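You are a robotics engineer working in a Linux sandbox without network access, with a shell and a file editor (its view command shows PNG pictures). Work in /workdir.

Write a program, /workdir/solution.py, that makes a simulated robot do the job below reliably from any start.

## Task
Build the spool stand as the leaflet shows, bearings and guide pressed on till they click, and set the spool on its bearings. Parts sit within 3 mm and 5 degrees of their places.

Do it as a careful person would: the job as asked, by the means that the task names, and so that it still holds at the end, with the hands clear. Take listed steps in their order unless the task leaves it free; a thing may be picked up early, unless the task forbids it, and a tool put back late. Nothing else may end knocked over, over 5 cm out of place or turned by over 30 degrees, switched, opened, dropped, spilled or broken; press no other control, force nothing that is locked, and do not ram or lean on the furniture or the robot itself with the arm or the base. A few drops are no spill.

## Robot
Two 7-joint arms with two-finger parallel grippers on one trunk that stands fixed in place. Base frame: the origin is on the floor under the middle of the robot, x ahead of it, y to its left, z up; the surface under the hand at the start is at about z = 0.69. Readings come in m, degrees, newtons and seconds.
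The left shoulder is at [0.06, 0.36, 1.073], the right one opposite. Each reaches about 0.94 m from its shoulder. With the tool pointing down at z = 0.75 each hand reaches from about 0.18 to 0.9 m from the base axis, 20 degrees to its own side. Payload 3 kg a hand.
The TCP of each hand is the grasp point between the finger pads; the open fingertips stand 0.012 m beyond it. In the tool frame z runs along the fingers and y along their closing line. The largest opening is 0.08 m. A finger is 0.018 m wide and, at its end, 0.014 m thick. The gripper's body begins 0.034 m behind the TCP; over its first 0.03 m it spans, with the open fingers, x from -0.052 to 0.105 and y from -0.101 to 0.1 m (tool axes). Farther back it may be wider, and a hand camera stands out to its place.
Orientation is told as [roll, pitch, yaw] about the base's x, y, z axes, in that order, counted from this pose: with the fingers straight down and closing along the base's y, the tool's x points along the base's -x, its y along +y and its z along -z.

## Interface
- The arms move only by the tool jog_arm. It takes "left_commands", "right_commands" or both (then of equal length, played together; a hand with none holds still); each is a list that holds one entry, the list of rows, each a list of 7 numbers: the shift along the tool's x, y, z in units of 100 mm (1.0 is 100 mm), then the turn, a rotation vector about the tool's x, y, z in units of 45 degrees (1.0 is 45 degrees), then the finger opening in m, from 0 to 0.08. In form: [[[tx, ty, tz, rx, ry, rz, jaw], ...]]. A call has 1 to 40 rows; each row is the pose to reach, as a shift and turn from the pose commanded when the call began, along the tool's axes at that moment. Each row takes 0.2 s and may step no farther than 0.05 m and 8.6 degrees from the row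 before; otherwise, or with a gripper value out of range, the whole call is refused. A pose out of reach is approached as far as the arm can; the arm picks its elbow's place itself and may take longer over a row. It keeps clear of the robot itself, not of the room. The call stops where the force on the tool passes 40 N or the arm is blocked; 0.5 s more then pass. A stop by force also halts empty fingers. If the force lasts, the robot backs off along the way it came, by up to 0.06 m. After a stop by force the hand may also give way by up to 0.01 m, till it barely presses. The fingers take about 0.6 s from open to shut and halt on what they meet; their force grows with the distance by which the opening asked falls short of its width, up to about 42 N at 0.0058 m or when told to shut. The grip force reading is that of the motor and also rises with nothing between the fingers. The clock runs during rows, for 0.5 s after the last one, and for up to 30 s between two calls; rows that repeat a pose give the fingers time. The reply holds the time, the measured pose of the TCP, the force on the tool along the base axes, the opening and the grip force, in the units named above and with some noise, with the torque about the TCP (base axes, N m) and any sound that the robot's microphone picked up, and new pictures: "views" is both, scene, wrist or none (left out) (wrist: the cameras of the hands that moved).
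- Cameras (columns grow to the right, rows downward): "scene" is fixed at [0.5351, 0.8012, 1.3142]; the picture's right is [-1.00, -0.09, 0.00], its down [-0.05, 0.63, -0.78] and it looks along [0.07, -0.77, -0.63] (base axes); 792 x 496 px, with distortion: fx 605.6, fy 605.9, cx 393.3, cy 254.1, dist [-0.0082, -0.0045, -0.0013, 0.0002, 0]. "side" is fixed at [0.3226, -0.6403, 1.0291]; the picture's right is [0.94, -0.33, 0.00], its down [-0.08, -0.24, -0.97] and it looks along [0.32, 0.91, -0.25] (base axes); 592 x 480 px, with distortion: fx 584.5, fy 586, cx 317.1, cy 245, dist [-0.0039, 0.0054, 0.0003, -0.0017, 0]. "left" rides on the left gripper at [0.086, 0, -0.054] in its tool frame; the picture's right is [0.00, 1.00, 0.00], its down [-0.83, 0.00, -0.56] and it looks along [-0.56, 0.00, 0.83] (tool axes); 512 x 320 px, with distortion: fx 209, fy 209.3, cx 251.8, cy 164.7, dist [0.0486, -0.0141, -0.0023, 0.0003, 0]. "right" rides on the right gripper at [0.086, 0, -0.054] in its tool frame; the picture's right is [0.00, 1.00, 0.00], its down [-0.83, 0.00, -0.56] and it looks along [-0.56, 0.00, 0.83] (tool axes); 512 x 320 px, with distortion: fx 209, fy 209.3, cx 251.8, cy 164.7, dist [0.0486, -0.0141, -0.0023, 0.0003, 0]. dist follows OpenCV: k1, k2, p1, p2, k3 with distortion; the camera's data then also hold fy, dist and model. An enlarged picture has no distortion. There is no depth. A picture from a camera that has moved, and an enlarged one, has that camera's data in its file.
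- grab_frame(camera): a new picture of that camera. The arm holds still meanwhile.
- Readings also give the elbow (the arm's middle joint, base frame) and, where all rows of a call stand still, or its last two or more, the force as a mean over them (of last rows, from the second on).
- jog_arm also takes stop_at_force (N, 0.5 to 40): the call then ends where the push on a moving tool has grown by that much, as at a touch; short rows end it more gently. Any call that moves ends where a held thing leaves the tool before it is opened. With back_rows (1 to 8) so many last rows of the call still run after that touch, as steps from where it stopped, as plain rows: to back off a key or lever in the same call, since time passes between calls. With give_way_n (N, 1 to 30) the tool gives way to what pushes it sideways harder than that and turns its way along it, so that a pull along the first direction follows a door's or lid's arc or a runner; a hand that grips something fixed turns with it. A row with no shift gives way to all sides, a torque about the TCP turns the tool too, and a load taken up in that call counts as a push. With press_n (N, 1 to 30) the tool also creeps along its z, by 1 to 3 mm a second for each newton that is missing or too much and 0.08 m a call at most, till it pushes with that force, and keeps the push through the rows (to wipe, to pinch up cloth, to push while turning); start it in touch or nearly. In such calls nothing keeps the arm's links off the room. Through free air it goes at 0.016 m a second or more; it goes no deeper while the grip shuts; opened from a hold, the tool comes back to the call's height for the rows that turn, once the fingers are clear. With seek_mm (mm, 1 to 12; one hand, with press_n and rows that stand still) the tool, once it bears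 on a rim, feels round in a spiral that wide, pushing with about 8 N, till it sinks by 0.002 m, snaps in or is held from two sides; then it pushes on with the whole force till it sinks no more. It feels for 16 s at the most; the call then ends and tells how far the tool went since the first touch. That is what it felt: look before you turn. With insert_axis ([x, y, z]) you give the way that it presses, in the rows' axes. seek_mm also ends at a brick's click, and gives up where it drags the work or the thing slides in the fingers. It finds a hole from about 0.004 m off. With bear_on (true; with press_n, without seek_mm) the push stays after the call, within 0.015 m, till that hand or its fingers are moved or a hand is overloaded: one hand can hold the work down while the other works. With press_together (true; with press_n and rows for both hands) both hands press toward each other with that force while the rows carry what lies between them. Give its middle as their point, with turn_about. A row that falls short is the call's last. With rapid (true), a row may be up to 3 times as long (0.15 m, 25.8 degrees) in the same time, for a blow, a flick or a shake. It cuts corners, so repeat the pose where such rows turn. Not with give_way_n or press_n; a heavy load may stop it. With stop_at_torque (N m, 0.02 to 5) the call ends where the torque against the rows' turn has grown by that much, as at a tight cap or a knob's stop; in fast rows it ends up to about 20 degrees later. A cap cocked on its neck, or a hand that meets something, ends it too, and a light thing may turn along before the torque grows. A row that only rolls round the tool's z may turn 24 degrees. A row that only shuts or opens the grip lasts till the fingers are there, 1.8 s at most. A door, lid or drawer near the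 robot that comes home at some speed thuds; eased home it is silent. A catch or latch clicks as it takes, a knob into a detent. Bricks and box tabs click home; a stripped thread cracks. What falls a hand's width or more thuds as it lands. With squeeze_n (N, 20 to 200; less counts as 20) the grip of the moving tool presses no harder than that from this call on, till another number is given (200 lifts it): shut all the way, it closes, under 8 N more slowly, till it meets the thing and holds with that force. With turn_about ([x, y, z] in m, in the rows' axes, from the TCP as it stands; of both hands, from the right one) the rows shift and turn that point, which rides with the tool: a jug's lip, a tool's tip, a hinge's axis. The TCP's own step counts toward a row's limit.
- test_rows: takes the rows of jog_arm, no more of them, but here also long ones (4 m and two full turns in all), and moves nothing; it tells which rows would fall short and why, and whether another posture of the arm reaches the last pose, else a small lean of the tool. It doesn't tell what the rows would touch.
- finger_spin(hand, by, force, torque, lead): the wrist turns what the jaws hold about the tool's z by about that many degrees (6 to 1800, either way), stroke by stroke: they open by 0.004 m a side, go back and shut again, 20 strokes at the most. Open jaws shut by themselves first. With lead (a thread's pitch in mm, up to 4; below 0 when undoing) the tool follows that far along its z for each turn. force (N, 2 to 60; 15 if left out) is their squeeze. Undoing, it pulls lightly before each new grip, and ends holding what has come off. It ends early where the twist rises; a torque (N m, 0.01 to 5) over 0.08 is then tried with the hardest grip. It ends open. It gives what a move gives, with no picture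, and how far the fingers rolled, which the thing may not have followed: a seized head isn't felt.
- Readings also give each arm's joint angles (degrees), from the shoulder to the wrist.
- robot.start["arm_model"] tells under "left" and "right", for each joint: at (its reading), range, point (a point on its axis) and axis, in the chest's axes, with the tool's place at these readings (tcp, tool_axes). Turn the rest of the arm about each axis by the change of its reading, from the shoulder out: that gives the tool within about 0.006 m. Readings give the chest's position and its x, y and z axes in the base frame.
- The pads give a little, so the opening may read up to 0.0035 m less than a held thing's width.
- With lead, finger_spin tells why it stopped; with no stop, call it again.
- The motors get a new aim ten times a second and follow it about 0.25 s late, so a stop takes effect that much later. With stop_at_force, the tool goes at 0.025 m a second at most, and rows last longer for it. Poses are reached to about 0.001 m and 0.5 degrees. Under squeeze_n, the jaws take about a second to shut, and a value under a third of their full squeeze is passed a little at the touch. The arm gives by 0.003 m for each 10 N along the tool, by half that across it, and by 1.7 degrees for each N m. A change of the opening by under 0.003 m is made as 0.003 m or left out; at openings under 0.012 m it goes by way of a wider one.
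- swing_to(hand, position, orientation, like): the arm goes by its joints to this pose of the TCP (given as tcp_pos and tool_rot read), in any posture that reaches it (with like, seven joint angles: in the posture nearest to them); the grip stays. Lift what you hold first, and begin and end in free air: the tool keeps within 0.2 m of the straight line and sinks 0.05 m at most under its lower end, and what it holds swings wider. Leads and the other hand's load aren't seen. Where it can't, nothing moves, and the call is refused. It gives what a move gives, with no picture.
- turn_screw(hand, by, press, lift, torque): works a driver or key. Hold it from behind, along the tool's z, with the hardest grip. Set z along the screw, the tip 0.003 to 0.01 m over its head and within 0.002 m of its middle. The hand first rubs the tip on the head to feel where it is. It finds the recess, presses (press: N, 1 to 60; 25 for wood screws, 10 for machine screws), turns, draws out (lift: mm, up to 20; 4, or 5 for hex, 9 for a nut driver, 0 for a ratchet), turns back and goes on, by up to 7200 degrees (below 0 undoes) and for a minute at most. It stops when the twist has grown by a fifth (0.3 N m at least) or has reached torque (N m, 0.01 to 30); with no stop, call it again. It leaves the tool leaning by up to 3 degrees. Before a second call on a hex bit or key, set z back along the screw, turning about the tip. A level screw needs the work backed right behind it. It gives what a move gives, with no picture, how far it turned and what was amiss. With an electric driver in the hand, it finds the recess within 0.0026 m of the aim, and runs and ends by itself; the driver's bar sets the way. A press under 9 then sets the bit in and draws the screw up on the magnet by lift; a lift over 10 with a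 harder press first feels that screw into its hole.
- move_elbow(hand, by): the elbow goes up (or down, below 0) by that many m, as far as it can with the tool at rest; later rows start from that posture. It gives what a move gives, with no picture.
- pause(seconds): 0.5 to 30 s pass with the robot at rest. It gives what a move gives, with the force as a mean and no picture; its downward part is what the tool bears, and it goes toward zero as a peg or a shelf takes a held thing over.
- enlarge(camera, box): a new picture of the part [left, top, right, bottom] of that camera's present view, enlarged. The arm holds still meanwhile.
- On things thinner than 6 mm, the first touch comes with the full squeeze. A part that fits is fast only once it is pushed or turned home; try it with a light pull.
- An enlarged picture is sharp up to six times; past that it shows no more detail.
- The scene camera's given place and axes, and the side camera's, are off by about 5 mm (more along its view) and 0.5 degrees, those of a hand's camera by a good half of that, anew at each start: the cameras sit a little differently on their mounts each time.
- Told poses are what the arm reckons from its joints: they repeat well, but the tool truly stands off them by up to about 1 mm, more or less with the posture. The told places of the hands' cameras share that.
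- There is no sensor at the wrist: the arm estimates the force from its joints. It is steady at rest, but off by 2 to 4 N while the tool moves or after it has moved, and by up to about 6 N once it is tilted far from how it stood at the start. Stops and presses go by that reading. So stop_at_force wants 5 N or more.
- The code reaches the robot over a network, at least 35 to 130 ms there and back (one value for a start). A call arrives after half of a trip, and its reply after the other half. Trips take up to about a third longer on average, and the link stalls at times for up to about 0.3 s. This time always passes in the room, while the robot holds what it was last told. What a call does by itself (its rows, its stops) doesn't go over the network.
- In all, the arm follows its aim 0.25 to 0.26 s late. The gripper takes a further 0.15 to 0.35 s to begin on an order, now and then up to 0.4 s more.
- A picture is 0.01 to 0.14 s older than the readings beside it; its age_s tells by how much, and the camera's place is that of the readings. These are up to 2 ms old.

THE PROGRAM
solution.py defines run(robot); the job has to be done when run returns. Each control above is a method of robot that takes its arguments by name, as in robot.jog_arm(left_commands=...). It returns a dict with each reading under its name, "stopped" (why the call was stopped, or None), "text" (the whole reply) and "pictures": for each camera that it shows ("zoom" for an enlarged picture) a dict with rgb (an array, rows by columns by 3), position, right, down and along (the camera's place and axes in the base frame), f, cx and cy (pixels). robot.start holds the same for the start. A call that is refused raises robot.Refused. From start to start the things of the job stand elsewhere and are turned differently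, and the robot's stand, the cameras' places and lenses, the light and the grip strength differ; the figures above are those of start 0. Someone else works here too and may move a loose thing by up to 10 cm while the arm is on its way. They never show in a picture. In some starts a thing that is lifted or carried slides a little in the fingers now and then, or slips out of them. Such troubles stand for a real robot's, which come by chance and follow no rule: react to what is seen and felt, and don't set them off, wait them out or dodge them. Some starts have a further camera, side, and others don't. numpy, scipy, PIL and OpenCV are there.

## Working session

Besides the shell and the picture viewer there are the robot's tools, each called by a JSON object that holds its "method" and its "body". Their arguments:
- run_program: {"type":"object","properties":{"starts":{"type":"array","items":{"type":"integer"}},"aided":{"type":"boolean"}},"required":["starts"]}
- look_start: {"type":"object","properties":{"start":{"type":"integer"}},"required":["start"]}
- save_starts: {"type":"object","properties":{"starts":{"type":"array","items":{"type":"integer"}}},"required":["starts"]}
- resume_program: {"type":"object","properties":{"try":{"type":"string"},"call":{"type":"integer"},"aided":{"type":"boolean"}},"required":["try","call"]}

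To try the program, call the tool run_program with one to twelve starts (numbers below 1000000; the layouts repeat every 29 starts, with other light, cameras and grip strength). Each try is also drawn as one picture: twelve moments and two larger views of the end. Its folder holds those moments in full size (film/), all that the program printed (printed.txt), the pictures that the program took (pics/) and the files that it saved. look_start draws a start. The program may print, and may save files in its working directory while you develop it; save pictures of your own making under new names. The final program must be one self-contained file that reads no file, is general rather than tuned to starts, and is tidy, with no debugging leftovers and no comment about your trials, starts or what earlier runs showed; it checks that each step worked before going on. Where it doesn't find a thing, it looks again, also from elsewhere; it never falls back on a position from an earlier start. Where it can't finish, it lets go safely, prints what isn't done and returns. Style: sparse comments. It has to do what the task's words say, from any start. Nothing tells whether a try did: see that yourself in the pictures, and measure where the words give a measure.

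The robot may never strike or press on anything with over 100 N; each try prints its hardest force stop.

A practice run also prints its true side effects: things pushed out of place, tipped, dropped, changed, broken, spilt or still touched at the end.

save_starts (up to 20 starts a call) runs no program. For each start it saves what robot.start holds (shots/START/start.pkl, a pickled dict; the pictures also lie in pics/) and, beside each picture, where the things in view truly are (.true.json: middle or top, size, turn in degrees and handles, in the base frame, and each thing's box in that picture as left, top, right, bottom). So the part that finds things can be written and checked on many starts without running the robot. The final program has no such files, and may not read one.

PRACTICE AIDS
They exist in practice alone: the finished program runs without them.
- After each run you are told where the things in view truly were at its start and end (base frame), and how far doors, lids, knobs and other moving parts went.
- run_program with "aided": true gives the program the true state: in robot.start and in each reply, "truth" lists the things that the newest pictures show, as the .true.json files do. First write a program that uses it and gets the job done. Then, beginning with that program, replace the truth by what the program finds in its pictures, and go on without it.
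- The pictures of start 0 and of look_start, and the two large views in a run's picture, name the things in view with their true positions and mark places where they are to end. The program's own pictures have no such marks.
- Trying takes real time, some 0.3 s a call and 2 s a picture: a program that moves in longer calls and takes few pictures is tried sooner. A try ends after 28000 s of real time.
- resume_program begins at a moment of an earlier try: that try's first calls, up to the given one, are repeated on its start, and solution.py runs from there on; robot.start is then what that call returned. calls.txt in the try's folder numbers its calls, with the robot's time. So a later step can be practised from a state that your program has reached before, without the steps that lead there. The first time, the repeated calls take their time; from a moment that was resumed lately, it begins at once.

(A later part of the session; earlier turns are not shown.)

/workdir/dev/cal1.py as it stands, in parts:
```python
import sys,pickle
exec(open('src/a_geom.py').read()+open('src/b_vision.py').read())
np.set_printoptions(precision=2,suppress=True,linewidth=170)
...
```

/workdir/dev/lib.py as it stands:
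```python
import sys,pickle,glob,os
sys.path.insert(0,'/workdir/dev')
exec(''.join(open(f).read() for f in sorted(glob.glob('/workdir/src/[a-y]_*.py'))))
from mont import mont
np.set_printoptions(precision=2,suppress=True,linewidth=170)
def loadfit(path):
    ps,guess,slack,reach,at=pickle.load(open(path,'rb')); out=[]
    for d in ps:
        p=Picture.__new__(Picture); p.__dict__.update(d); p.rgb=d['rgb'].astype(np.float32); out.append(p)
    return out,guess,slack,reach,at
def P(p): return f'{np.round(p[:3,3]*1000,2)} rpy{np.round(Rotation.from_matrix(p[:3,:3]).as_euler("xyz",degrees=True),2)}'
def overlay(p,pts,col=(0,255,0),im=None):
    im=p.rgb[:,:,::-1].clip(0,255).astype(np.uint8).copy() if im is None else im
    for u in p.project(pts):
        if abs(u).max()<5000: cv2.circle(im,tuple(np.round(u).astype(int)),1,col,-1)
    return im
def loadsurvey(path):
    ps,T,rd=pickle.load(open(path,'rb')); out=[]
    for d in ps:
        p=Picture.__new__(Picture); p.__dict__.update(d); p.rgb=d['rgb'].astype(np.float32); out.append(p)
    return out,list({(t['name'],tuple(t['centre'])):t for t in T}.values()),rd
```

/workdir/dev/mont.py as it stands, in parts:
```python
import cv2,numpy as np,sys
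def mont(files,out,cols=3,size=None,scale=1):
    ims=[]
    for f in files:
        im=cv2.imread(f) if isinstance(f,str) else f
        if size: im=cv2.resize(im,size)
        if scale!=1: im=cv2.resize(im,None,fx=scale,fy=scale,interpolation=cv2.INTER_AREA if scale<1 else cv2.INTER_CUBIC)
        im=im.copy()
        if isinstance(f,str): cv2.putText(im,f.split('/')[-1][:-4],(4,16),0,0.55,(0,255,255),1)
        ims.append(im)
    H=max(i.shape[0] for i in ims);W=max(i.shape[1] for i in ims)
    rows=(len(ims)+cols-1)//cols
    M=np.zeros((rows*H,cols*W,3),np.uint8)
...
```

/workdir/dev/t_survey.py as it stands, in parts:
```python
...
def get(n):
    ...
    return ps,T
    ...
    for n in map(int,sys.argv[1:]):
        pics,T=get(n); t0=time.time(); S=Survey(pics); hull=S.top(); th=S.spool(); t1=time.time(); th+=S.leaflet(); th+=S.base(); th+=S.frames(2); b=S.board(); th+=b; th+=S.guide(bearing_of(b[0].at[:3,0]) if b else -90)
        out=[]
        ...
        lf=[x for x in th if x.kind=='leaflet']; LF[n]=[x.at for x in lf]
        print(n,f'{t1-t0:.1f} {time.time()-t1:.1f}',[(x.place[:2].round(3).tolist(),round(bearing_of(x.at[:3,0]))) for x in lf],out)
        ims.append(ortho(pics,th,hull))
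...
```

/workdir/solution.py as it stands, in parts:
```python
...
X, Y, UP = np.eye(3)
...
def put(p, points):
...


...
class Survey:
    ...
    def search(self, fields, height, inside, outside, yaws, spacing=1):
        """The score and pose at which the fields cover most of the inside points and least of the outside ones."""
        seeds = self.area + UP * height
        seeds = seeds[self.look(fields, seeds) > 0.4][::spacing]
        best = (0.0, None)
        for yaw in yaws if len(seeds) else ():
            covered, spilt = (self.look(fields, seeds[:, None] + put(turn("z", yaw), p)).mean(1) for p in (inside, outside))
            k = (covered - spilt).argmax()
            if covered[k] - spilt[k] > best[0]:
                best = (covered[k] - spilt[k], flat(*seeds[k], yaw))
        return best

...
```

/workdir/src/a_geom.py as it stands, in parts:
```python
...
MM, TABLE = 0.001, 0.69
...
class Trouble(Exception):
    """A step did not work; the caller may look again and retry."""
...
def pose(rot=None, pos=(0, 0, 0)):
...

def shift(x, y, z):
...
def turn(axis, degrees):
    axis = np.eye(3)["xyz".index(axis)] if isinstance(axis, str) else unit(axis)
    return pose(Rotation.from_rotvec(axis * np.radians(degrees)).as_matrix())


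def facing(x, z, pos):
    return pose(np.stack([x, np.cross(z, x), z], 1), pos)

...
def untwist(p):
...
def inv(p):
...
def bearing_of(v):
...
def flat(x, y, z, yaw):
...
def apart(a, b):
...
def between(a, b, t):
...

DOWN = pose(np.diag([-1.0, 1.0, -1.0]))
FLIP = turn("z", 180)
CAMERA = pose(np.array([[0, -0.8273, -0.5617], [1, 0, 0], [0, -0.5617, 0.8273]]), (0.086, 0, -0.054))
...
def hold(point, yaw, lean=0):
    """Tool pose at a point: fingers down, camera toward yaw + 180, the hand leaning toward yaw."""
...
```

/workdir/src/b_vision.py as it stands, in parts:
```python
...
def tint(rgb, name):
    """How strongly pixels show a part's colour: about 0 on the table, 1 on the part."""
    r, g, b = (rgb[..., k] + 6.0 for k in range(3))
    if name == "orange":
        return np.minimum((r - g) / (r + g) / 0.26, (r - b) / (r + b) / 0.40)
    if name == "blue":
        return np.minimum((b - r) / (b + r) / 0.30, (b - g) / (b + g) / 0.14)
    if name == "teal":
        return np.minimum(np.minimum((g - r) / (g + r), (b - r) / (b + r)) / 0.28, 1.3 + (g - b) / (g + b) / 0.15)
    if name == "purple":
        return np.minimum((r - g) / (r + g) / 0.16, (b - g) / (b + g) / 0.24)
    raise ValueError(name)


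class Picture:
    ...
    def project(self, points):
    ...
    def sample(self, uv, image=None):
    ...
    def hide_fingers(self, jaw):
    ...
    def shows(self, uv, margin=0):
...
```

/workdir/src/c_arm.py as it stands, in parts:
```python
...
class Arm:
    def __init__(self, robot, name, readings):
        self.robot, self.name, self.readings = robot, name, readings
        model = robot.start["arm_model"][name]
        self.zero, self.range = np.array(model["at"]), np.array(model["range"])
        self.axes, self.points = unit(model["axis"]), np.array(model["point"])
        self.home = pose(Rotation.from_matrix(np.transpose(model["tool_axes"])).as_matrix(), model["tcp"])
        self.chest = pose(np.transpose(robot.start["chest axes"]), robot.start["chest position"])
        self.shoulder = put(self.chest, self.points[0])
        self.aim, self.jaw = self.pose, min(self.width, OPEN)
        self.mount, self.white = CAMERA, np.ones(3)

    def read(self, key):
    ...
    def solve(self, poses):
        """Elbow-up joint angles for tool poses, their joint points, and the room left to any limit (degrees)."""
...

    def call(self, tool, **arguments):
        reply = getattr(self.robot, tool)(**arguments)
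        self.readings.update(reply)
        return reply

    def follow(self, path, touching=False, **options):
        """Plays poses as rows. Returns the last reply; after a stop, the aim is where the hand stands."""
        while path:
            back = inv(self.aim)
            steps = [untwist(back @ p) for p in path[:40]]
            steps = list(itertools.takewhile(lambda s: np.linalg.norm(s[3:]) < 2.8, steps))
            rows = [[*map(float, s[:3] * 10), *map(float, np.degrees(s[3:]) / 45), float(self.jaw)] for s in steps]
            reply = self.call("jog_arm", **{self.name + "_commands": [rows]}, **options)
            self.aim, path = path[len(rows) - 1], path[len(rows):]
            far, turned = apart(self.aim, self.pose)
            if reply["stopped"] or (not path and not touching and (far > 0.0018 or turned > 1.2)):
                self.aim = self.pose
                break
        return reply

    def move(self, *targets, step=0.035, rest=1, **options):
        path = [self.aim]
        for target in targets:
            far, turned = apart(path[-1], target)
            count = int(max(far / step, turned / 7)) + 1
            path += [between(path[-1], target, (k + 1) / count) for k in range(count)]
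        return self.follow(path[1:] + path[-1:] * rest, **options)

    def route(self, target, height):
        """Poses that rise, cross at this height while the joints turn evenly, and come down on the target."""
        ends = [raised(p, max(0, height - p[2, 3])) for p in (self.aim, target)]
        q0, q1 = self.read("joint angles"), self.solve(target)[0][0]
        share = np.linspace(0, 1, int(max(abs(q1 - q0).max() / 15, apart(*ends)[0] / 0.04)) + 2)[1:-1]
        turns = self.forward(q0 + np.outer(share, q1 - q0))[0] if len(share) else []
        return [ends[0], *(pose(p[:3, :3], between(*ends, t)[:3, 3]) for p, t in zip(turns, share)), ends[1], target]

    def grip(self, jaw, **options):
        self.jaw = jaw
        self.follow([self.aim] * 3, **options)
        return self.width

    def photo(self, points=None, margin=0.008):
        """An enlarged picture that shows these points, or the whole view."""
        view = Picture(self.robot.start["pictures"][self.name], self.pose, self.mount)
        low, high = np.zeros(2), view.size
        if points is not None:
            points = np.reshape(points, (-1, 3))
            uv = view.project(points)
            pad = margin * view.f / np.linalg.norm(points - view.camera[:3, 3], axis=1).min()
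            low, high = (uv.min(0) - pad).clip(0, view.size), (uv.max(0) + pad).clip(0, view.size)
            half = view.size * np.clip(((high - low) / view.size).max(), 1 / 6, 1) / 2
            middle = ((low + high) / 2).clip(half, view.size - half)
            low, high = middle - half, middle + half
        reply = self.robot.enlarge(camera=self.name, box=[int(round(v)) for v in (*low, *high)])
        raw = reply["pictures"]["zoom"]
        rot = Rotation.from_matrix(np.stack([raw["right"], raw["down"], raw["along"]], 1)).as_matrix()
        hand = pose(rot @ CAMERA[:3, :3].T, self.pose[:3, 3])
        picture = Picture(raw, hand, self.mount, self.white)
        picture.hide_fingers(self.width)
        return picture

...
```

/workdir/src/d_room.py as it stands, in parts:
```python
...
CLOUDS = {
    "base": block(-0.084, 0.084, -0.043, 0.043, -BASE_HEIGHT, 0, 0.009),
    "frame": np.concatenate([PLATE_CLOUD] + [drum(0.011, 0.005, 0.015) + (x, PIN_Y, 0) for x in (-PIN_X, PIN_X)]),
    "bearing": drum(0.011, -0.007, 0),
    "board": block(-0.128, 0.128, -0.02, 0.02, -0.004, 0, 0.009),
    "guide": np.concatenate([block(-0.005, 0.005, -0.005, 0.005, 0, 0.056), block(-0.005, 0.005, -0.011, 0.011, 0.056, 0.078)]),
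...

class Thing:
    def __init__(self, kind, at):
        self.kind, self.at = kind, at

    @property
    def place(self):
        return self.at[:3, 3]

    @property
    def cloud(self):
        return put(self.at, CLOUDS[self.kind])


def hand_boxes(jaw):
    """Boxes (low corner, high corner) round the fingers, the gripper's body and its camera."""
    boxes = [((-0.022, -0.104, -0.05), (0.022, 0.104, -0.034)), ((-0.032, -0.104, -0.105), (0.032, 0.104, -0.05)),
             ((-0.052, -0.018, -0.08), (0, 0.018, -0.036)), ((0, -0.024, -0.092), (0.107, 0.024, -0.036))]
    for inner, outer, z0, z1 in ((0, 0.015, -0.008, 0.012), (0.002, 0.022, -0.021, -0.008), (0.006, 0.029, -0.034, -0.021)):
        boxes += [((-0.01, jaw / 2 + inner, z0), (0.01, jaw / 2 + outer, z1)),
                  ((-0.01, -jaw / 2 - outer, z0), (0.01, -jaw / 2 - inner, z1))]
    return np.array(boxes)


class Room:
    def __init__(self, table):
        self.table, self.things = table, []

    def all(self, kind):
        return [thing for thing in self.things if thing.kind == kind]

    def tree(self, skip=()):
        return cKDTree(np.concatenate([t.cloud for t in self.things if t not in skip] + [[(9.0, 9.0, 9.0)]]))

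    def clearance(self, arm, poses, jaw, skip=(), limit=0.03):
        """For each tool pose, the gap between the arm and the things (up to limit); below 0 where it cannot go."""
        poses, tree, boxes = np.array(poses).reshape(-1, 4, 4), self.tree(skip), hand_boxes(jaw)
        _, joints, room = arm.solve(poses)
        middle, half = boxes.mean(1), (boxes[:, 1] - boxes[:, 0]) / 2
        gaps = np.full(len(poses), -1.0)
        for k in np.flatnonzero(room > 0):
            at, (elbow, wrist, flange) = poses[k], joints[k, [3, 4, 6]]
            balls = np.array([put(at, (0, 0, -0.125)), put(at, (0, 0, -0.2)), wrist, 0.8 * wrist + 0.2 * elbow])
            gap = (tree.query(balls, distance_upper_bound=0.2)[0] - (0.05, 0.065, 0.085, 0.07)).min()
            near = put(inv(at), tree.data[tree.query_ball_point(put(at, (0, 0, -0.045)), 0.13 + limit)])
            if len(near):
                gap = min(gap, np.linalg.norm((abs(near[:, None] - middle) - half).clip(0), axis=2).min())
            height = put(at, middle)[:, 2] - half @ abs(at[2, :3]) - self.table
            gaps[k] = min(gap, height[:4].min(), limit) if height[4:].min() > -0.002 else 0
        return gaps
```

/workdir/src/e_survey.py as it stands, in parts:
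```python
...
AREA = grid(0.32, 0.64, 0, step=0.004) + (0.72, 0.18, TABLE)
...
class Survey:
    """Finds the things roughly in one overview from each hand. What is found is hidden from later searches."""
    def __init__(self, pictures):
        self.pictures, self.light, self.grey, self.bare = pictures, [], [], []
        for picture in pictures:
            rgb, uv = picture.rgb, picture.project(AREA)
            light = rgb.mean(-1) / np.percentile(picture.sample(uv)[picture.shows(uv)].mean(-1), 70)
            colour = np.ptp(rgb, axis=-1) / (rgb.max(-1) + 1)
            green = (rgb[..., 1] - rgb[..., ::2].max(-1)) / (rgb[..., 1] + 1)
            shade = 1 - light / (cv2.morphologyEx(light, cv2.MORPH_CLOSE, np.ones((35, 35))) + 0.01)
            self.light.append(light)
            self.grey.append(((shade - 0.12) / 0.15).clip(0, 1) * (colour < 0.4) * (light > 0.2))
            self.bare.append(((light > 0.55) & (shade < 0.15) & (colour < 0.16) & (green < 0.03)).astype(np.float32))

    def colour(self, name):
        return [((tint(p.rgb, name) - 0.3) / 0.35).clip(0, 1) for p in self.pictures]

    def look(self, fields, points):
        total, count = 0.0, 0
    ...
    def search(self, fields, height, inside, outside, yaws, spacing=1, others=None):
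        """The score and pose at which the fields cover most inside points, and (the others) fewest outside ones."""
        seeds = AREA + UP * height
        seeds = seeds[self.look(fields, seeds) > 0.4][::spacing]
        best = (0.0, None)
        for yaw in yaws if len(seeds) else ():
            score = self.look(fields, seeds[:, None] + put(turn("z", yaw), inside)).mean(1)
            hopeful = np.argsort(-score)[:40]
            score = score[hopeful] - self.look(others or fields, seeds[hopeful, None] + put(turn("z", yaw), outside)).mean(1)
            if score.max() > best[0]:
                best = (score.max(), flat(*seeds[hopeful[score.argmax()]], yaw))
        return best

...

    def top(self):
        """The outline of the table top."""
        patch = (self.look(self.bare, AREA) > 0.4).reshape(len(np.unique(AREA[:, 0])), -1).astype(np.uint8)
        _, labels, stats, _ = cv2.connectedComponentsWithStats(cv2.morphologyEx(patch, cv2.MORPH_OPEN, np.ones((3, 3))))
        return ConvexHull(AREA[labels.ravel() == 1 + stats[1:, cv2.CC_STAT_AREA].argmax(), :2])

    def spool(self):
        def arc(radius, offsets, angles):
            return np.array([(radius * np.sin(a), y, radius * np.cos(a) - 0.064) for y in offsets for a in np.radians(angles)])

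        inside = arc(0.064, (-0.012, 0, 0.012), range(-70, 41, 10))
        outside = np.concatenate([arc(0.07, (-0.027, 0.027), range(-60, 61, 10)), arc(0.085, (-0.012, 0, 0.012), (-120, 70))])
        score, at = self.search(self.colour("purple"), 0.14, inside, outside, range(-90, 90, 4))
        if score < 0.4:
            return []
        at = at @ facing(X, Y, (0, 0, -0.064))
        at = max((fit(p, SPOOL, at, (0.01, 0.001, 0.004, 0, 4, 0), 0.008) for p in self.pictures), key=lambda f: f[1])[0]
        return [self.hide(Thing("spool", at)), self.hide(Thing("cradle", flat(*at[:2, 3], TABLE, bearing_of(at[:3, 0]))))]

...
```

View /workdir/pics/a.png

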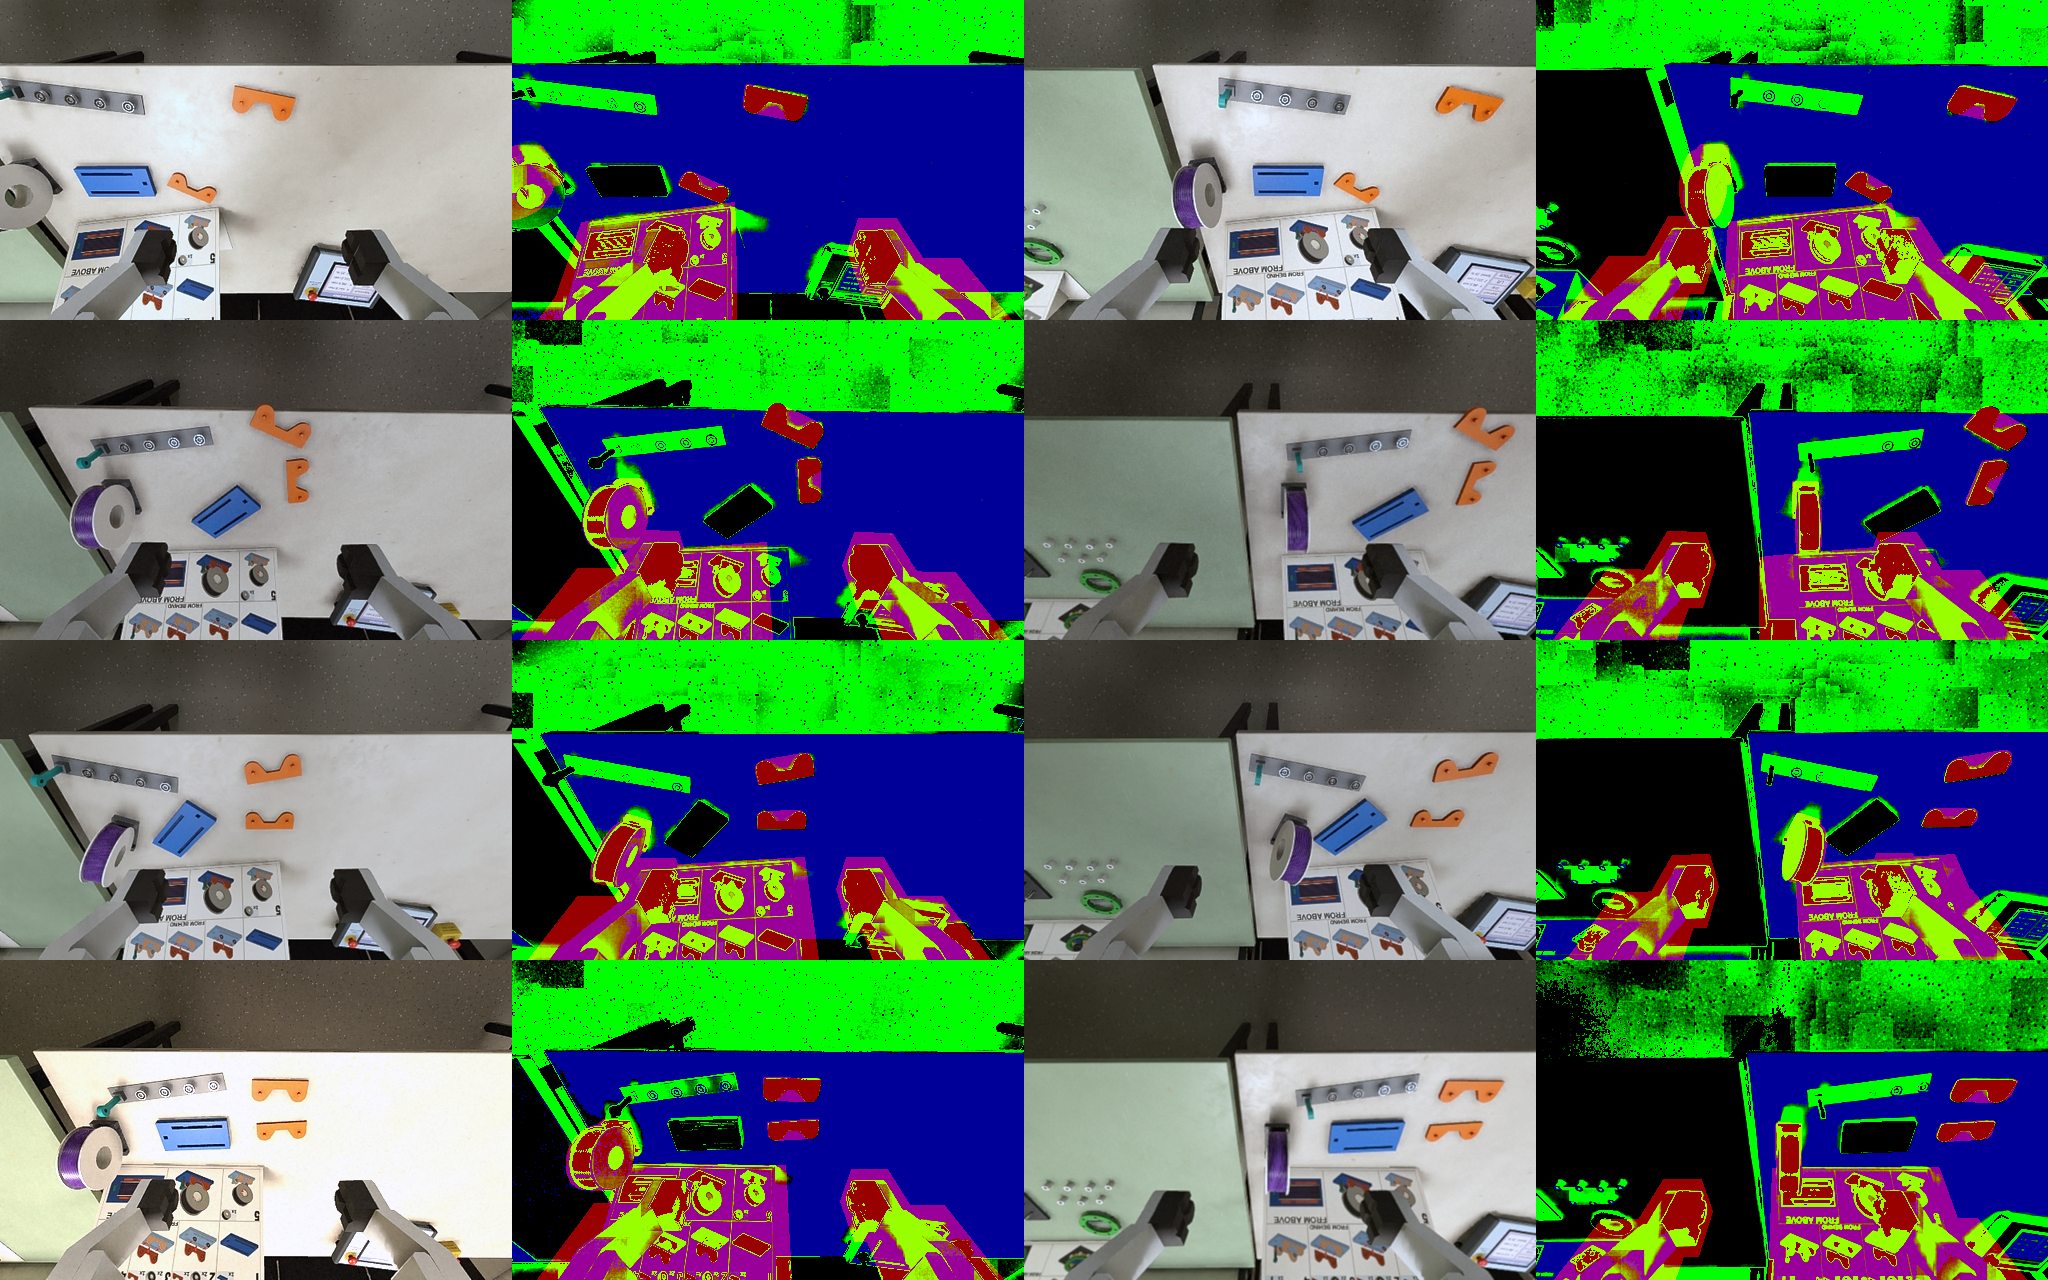

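```bash
cd /workdir; python3 - <<'EOF'
s=open('src/e_survey.py').read()
s=s.replace('''            self.bare.append(((light > 0.55) & (shade < 0.15) & (colour < 0.16) & (green < 0.03)).astype(np.float32))
''','''            self.bare.append(((light > 0.55) & (shade < 0.15) & (colour < 0.16) & (green < 0.03)).astype(np.float32))
        patch = (self.look(self.bare, AREA) > 0.4).reshape(len(np.unique(AREA[:, 0])), -1).astype(np.uint8)
        _, labels, stats, _ = cv2.connectedComponentsWithStats(cv2.morphologyEx(patch, cv2.MORPH_OPEN, np.ones((3, 3))))
        self.top = ConvexHull(AREA[labels.ravel() == 1 + stats[1:, cv2.CC_STAT_AREA].argmax(), :2])
        self.area = AREA[inset(self.top, AREA) > -0.01]
''')
a=s.index('    def top(self):'); b=s.index('    def spool(self):')
s=s[:a]+s[b:]
s=s.replace('''        seeds = AREA + UP * height''','''        seeds = self.area + UP * height''')
s=s.replace("np.argsort(-score)[:40]","np.argsort(-score)[:100]")
s=s.replace("range(-70, 41, 10))","range(-110, 21, 10))")
s=s.replace("outside = np.concatenate([arc(0.07, (-0.027, 0.027), range(-60, 61, 10)), arc(0.085, (-0.012, 0, 0.012), (-120, 70))])",
"outside = np.concatenate([arc(0.07, (-0.027, 0.027), range(-100, 21, 15)), arc(0.076, (-0.012, 0, 0.012), (-130, -120, 35, 45))])")
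s=s.replace("(0.01, 0.001, 0.004, 0, 4, 0), 0.008)","(0.01, 0.001, 0.004, 0, 4, 0), 0.012)")
open('src/e_survey.py','w').write(s)
s=open('src/d_room.py').read()
s=s.replace('''class Room:''','''def inset(outline, points):
    """How far points lie inside a convex outline."""
    return -(np.asarray(points)[..., :2] @ outline.equations[:, :2].T + outline.equations[:, 2]).max(-1)


class Room:''')
open('src/d_room.py','w').write(s)
s=open('dev/t_survey.py').read()
s=s.replace("hull=S.top()","hull=S.top").replace("print(n,f'{t1-t0:.1f} {time.time()-t1:.1f}',[(x.place[:2].round(3).tolist(),round(bearing_of(x.at[:3,0]))) for x in lf],out)","print(n,f'{time.time()-t0:.1f}',out,end=' | ')")
open('dev/t_survey.py','w').write(s)
EOF
cd dev; python3 t_survey.py $(seq 29 40) $(seq 0 28)
```

```text
29 3.2 [] | 30 2.8 [] | 31 3.6 [] | 32 4.5 [] | 33 4.2 [] | 34 4.5 [] | 35 4.8 [] | 36 4.0 [] | 37 3.9 [] | 38 4.5 [] | 39 3.1 [] | 40 3.4 [] | 0 4.3 [] | 1 3.3 [] | 2 3.0 ['guide 8 -1'] | 3 3.6 [] | 4 2.7 [] | 5 2.1 ['board 462 -91', 'guide MISSING'] | 6 4.6 ['guide 8 -1'] | 7 4.0 [] | 8 3.3 ['spool MISSING'] | 9 2.6 [] | 10 3.0 [] | 11 4.2 ['spool 10 -0', 'frame 9 -0'] | 12 3.6 [] | 13 3.5 [] | 14 3.9 [] | 15 2.7 [] | 16 3.1 ['guide 9 1'] | 17 3.5 [] | 18 3.7 [] | 19 3.7 [] | 20 1.9 ['frame 145 -51', 'board 974 -19', 'guide MISSING'] | 21 2.6 ['guide 8 0'] | 22 3.6 ['frame 9 -0', 'frame 9 -0'] | 23 2.9 [] | 24 2.9 [] | 25 3.3 ['guide 8 1'] | 26 3.2 [] | 27 3.6 [] | 28 3.7 [] | 
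```

```bash
cd /workdir/dev; python3 - <<'EOF'
from t_survey import *
ims=[]
for n in (5,8,20):
    pics,T=get(n); S=Survey(pics)
    for p,g,b,o in zip(pics,S.grey,S.bare,S.colour('orange')):
        ims.append(p.rgb[:,:,::-1].clip(0,255).astype(np.uint8)); ims.append((np.stack([b*0.6,g,o],-1)*255).astype(np.uint8))
mont(ims,'/workdir/pics/a.png',4,0.8) if False else mont([cv2.resize(i,None,fx=0.8,fy=0.8) for i in ims],'/workdir/pics/a.png',4)
pics,T=get(20)
for p in pics:
  for t in T:
    if 'frame' in t['name']:
        c=put(flat(*t['centre'][:2],0.698,t['yaw']),[(0,-0.015,0),(0.03,-0.015,0)]); uv=p.project(c); print(p.shows(uv),p.sample(uv),tint(p.sample(uv),'orange'))
EOF
```

```text
[ True  True] [[252.02 167.99  89.05]
 [251.67 169.49  91.81]] [0.75 0.73]
[ True  True] [[251.7  204.93 144.13]
 [251.56 202.6  141.12]] [0.38 0.4 ]
[False False] [[0. 0. 0.]
 [0. 0. 0.]] [0. 0.]
[False False] [[0. 0. 0.]
 [0. 0. 0.]] [0. 0.]
```

View /workdir/pics/a.png

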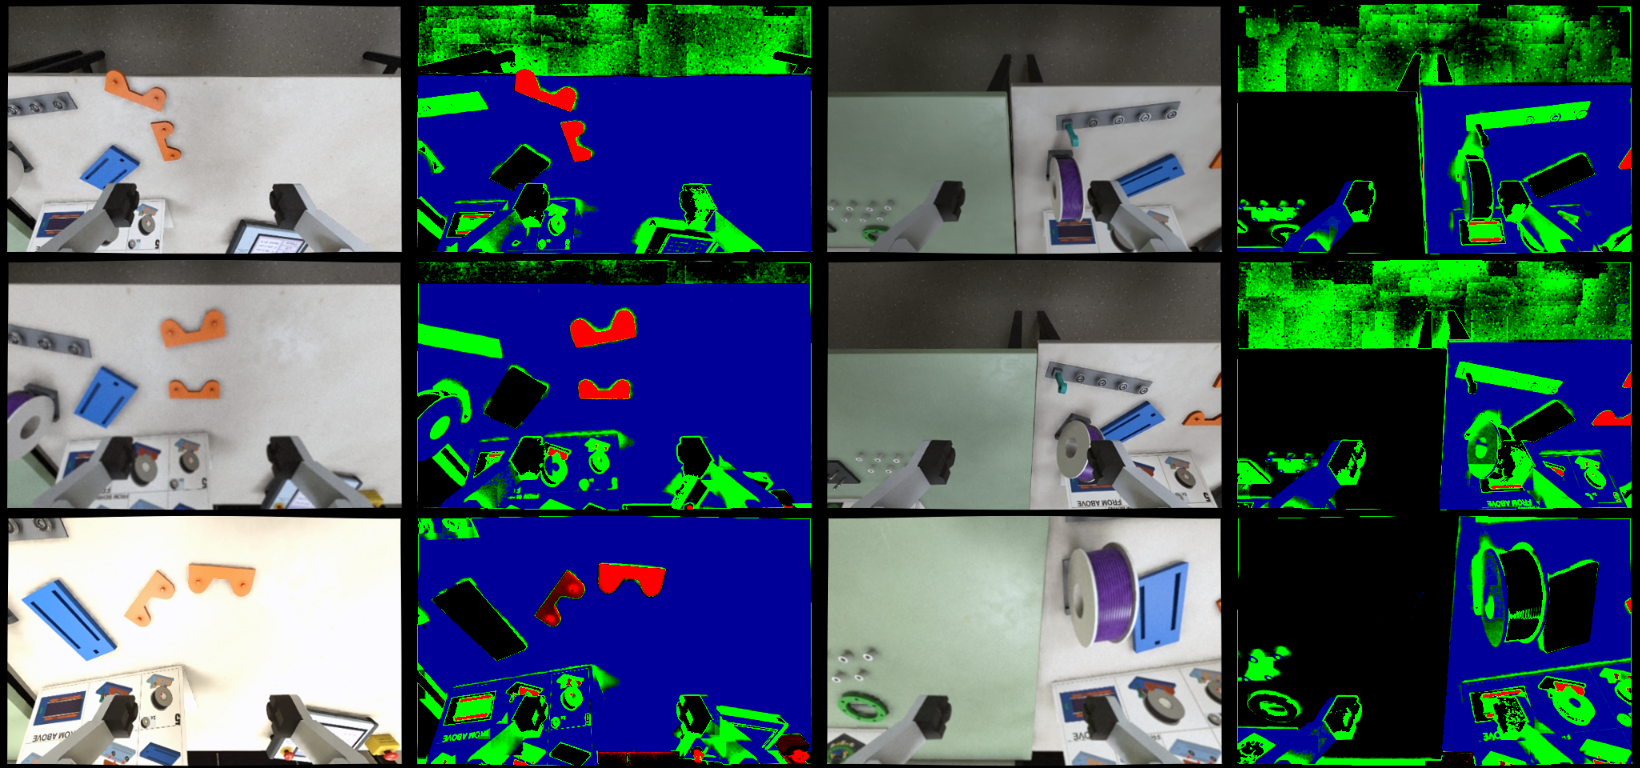

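```bash
cd /workdir; python3 - <<'EOF'
s=open('src/b_vision.py').read()
s=s.replace("        return np.minimum((r - g) / (r + g) / 0.26, (r - b) / (r + b) / 0.40)","        glare = np.interp(r, (200, 245), (1, 1.9))\n        return np.minimum(glare * np.minimum((r - g) / (r + g) / 0.26, (r - b) / (r + b) / 0.40), 1.1)")
open('src/b_vision.py','w').write(s)

s=open('src/d_room.py').read()
a=s.index('class Thing:'); b=s.index('def hand_boxes')
s=s[:a]+'''class Thing:
    """A thing at a pose, with the parts that are built onto it (at poses in its own axes)."""

    def __init__(self, kind, at):
        self.kind, self.at, self.parts = kind, at, []

    @property
    def place(self):
        return self.at[:3, 3]

    @property
    def cloud(self):
        return put(self.at, np.concatenate([CLOUDS[self.kind]] + [part.cloud for part in self.parts]))


'''+s[b:]
a=s.index('class Room:')
s=s[:a]+'''class Room:
    def __init__(self):
        self.things, self.top = [], None

    def all(self, *kinds):
        return [thing for thing in self.things if thing.kind in kinds]

    def one(self, kind):
        if not self.all(kind):
            raise Trouble(f"no {kind} is in sight")
        return self.all(kind)[0]

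    def tree(self, skip=()):
        return cKDTree(np.concatenate([t.cloud for t in self.things if t not in skip] + [[(9.0, 9.0, 9.0)]]))

    def distance(self, points, things):
        """Level distance from points to the nearest of these things."""
        cloud = np.concatenate([thing.cloud for thing in things] + [[(9.0, 9.0, 9.0)]])
        return cKDTree(cloud[:, :2]).query(np.asarray(points)[..., :2])[0]

    def clearance(self, arm, poses, jaw, skip=(), limit=0.02):
        """For each tool pose, the gap (up to limit) between the things and the arm with its load; -1 out of reach."""
        poses, tree, boxes = np.array(poses).reshape(-1, 4, 4), self.tree(skip), hand_boxes(jaw)
        _, joints, room = arm.solve(poses)
        middle, half = boxes.mean(1), (boxes[:, 1] - boxes[:, 0]) / 2
        load, gaps = arm.load.cloud if arm.load else None, np.full(len(poses), -1.0)
        for k in np.flatnonzero(room > 0):
            at, (elbow, wrist) = poses[k], joints[k, 3:5]
            balls = np.array([put(at, (0, 0, -0.125)), put(at, (0, 0, -0.2)), wrist, 0.8 * wrist + 0.2 * elbow])
            gap = (tree.query(balls, distance_upper_bound=0.11)[0] - (0.05, 0.065, 0.085, 0.07)).min()
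            near = put(inv(at), tree.data[tree.query_ball_point(put(at, (0, 0, -0.045)), 0.13 + limit)])
            near = near[near[:, 2] < 0.012 + limit]
            if len(near):
                gap = min(gap, np.linalg.norm((abs(near[:, None] - middle) - half).clip(0), axis=2).min())
            if arm.load:
                gap = min(gap, tree.query(put(at, load), distance_upper_bound=limit)[0].min())
            height = put(at, middle)[:, 2] - half @ abs(at[2, :3]) - TABLE
            gaps[k] = min(gap, height[:4].min(), limit) if height[4:].min() > -0.002 else 0
        return gaps
'''
open('src/d_room.py','w').write(s)

s=open('src/c_arm.py').read()
s=s.replace("        self.mount, self.white = CAMERA, np.ones(3)\n","        self.mount, self.white, self.load, self.sounds = CAMERA, np.ones(3), None, \"\"\n")
a=s.index('    def call(self'); b=s.index('    def route(')
s=s[:a]+'''    def follow(self, path, touching=False, **options):
        """Plays poses as rows and tells whether a touch that was asked for ended them."""
        while path:
            back = inv(self.aim)
            steps = [untwist(back @ p) for p in path[:40]]
            steps = list(itertools.takewhile(lambda s: np.linalg.norm(s[3:]) < 2.8, steps))
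            rows = [[*map(float, s[:3] * 10), *map(float, np.degrees(s[3:]) / 45), float(self.jaw)] for s in steps]
            reply = self.robot.jog_arm(**{self.name + "_commands": [rows]}, **options)
            self.readings.update(reply)
            self.sounds += str(reply.get("heard") or "")
            self.aim, path = path[len(rows) - 1], path[len(rows):]
            far, turned = apart(self.aim, self.pose)
            if reply["stopped"] or (not path and not touching and (far > 0.0018 or turned > 1.2)):
                self.aim = self.pose
            if self.load and self.width < self.held - 0.003:
                kind, self.load = self.load.kind, None
                raise Trouble(f"the {kind} slipped out of the {self.name} hand")
            if reply["stopped"]:
                if "stop_at_force" not in options:
                    raise Trouble(f"the {self.name} arm was stopped: {reply['stopped']}")
                return True
        if not touching and (far > 0.006 or turned > 4):
            raise Trouble(f"the {self.name} arm fell short")
        return False

    def move(self, *targets, step=0.035, rest=1, **options):
        path = stepped([self.aim, *targets], step)
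        return self.follow(path + path[-1:] * rest, **options)

'''+s[b:]
s=s.replace('''    def grip(self, jaw, **options):
        self.jaw = jaw
        self.follow([self.aim] * 3, **options)
        return self.width
''','''    def grip(self, jaw):
        self.jaw, self.load = jaw, None
        self.follow([self.aim] * 3, touching=True)
        return self.width

    def take(self, kind, at, low, high):
        """Shuts the fingers on a thing at this pose; their opening has to come to rest between low and high."""
        self.held = self.grip(0)
        if not low < self.held < high:
            raise Trouble(f"the {self.name} hand did not get hold of the {kind}")
        self.load = Thing(kind, inv(self.pose) @ at)
''')
s=s.replace('''        picture.hide_fingers(self.width)
''','''        picture.hide_fingers(self.width)
''')
open('src/c_arm.py','w').write(s)
s=open('src/a_geom.py').read()
s=s.replace('''DOWN = pose(np.diag''','''def stepped(poses, step):
    """The way through these poses, after the first, in steps of at most this length and 7 degrees."""
    path = []
    for a, b in zip(poses, poses[1:]):
        far, turned = apart(a, b)
        count = int(max(far / step, turned / 7)) + 1
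        path += [between(a, b, (k + 1) / count) for k in range(count)]
    return path


DOWN = pose(np.diag''').replace(".as_matrix()\n\n\n\ndef hold",".as_matrix()\n\n\ndef hold")
open('src/a_geom.py','w').write(s)
EOF
grep -n "heard" -r runs/011_start0/calls.txt | head -3; head -3 runs/011_start0/calls.txt | cut -c1-200
cd dev; python3 - <<'EOF'
from lib import *
st=pickle.load(open('/workdir/shots/0/start.pkl','rb')); rb=type('R',(),{'start':st})
L,R=Arm(rb,'left',st),Arm(rb,'right',st)
Z=UP
for pos in((0.58,0.24,0.82),(0.66,0.24,0.84),(0.68,0.18,0.84),(0.70,0.24,0.84),(0.7,0.1,0.84)):
  for yaw,lean in((240,-45),(260,-45),(280,-45),(300,-45),(260,-35),(280,-35)):
    M=hold(pos,yaw,lean); s=1
    EDGE=facing(-s*X,-Z,(0,0.010,0.0095)); END=facing(Y,-s*X,(s*0.05,0.004,0)); FACE=facing(-s*X,-Y,(-s*0.016,0.0205,0))
    a,b=M@inv(EDGE)@END,M@inv(FACE)@END
    ql,_,rl=L.solve([M,M@shift(0,0,-0.09)]); qr,_,rr=R.solve([a@shift(0,0,-0.06),a,b,b@shift(0,0,-0.08)])
    print(pos,yaw,lean,'L',ql[0].round(0)[3:],rl.round(0),'R',qr[1].round(0)[3:],qr[2].round(0)[3:],rr.round(0))
EOF
```

```text
1 1.4 s jog_arm
2 3.2 s jog_arm
3 3.3 s enlarge
(0.58, 0.24, 0.82) 240 -45 L [ 113.   43.   67. -148.] [61. 65.] R [  90.  102.    4. -196.] [ 93. 106.   5.  69.] [ 8. 13. 38. 38.]
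(0.58, 0.24, 0.82) 260 -45 L [ 122.   58.   56. -144.] [52. 54.] R [  93.   84.   22. -197.] [95. 85. 23. 71.] [10. 12. 48. 48.]
(0.58, 0.24, 0.82) 280 -45 L [ 129.   77.   45. -143.] [45. 41.] R [  86.   68.   40. -200.] [87. 67. 41. 70.] [ 9.  9. 47. 49.]
(0.58, 0.24, 0.82) 300 -45 L [ 133.  101.   34. -145.] [41. 31.] R [  69.   54.   60. -202.] [67. 53. 62. 68.] [ 7.  7. 27. 30.]
(0.58, 0.24, 0.82) 260 -35 L [ 124.   52.   46. -137.] [50. 50.] R [  93.  106.   28. -219.] [ 96. 106.  29.  50.] [-12. -10.  56.  60.]
(0.58, 0.24, 0.82) 280 -35 L [ 130.   69.   36. -133.] [44. 40.] R [  86.   82.   46. -213.] [87. 81. 47. 57.] [-5. -4. 47. 57.]
(0.66, 0.24, 0.84) 240 -45 L [  93.   40.   75. -141.] [53. 44.] R [  82.   73.    8. -171.] [86. 77.  9. 94.] [31. 38. 25. 31.]
(0.66, 0.24, 0.84) 260 -45 L [ 105.   53.   61. -135.] [63. 63.] R [  79.   68.   28. -184.] [82. 69. 28. 84.] [22. 25. 35. 37.]
(0.66, 0.24, 0.84) 280 -45 L [ 115.   69.   48. -132.] [59. 56.] R [  66.   57.   49. -190.] [67. 57. 50. 80.] [18. 19. 27. 36.]
(0.66, 0.24, 0.84) 300 -45 L [ 120.   89.   34. -132.] [54. 45.] R [  32.   47.   78. -194.] [32. 46. 80. 74.] [-90. -90. -90. -90.]
(0.66, 0.24, 0.84) 260 -35 L [ 108.   46.   53. -129.] [65. 66.] R [  80.   90.   31. -204.] [83. 90. 32. 64.] [ 1.  5. 43. 57.]
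(0.66, 0.24, 0.84) 280 -35 L [ 115.   59.   40. -122.] [59. 55.] R [  67.   71.   52. -201.] [68. 70. 53. 68.] [ 6.  8. 28. 38.]
(0.68, 0.18, 0.84) 240 -45 L [  87.   42.   74. -136.] [47. 38.] R [  88.   82.   12. -184.] [91. 85. 12. 83.] [22. 25. 36. 39.]
(0.68, 0.18, 0.84) 260 -45 L [ 100.   55.   59. -131.] [60. 59.] R [  85.   70.   30. -191.] [87. 71. 31. 78.] [17. 18. 41. 42.]
(0.68, 0.18, 0.84) 280 -45 L [ 109.   71.   45. -128.] [64. 59.] R [  72.   58.   51. -195.] [72. 57. 52. 75.] [13. 14. 32. 39.]
(0.68, 0.18, 0.84) 300 -45 L [ 114.   91.   31. -128.] [60. 49.] R [  36.   46.   77. -195.] [32. 46. 81. 74.] [ -6.  -4. -90. -90.]
(0.68, 0.18, 0.84) 260 -35 L [ 102.   47.   52. -124.] [62. 62.] R [  86.   90.   35. -209.] [88. 90. 36. 60.] [-2.  0. 48. 61.]
(0.68, 0.18, 0.84) 280 -35 L [ 110.   59.   38. -117.] [64. 59.] R [  73.   70.   55. -205.] [73. 69. 56. 64.] [ 2.  4. 33. 40.]
(0.7, 0.24, 0.84) 240 -45 L [  81.   39.   79. -138.] [41. 29.] R [  75.   62.   12. -162.] [ 79.  67.  12. 103.] [39. 35. 16. 24.]
(0.7, 0.24, 0.84) 260 -45 L [  95.   51.   64. -132.] [55. 52.] R [  69.   61.   31. -178.] [72. 62. 32. 90.] [27. 29. 29. 33.]
(0.7, 0.24, 0.84) 280 -45 L [ 106.   66.   49. -128.] [63. 64.] R [  48.   52.   55. -183.] [49. 52. 56. 86.] [20.  8.  9. 22.]
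(0.7, 0.24, 0.84) 300 -45 L [ 112.   84.   35. -127.] [62. 52.] R [  32.   48.   83. -204.] [32. 48. 86. 67.] [-90. -90. -90. -90.]
(0.7, 0.24, 0.84) 260 -35 L [  98.   43.   56. -126.] [58. 56.] R [  70.   82.   33. -197.] [74. 83. 34. 71.] [ 7. 12. 34. 49.]
(0.7, 0.24, 0.84) 280 -35 L [ 107.   55.   43. -118.] [64. 64.] R [  51.   65.   56. -194.] [51. 65. 57. 75.] [11. 11. 11. 25.]
(0.7, 0.1, 0.84) 240 -45 L [  78.   44.   74. -130.] [38. 30.] R [  95.   88.   16. -195.] [98. 89. 17. 73.] [13. 14. 46. 46.]
(0.7, 0.1, 0.84) 260 -45 L [  92.   57.   57. -125.] [52. 53.] R [  92.   72.   34. -198.] [93. 71. 35. 71.] [11. 11. 48. 47.]
(0.7, 0.1, 0.84) 280 -45 L [ 102.   72.   42. -122.] [60. 65.] R [  79.   58.   54. -201.] [78. 57. 55. 69.] [ 8.  8. 38. 42.]
(0.7, 0.1, 0.84) 300 -45 L [ 106.   91.   26. -121.] [59. 56.] R [  51.   46.   77. -203.] [45. 45. 80. 68.] [  7.   6.   5. -90.]
(0.7, 0.1, 0.84) 260 -35 L [  94.   47.   51. -117.] [54. 55.] R [  93.   88.   40. -213.] [94. 87. 41. 56.] [-5. -4. 54. 63.]
(0.7, 0.1, 0.84) 280 -35 L [ 102.   58.   36. -109.] [60. 66.] R [  78.   69.   59. -210.] [78. 67. 60. 60.] [-1. -1. 38. 42.]
```

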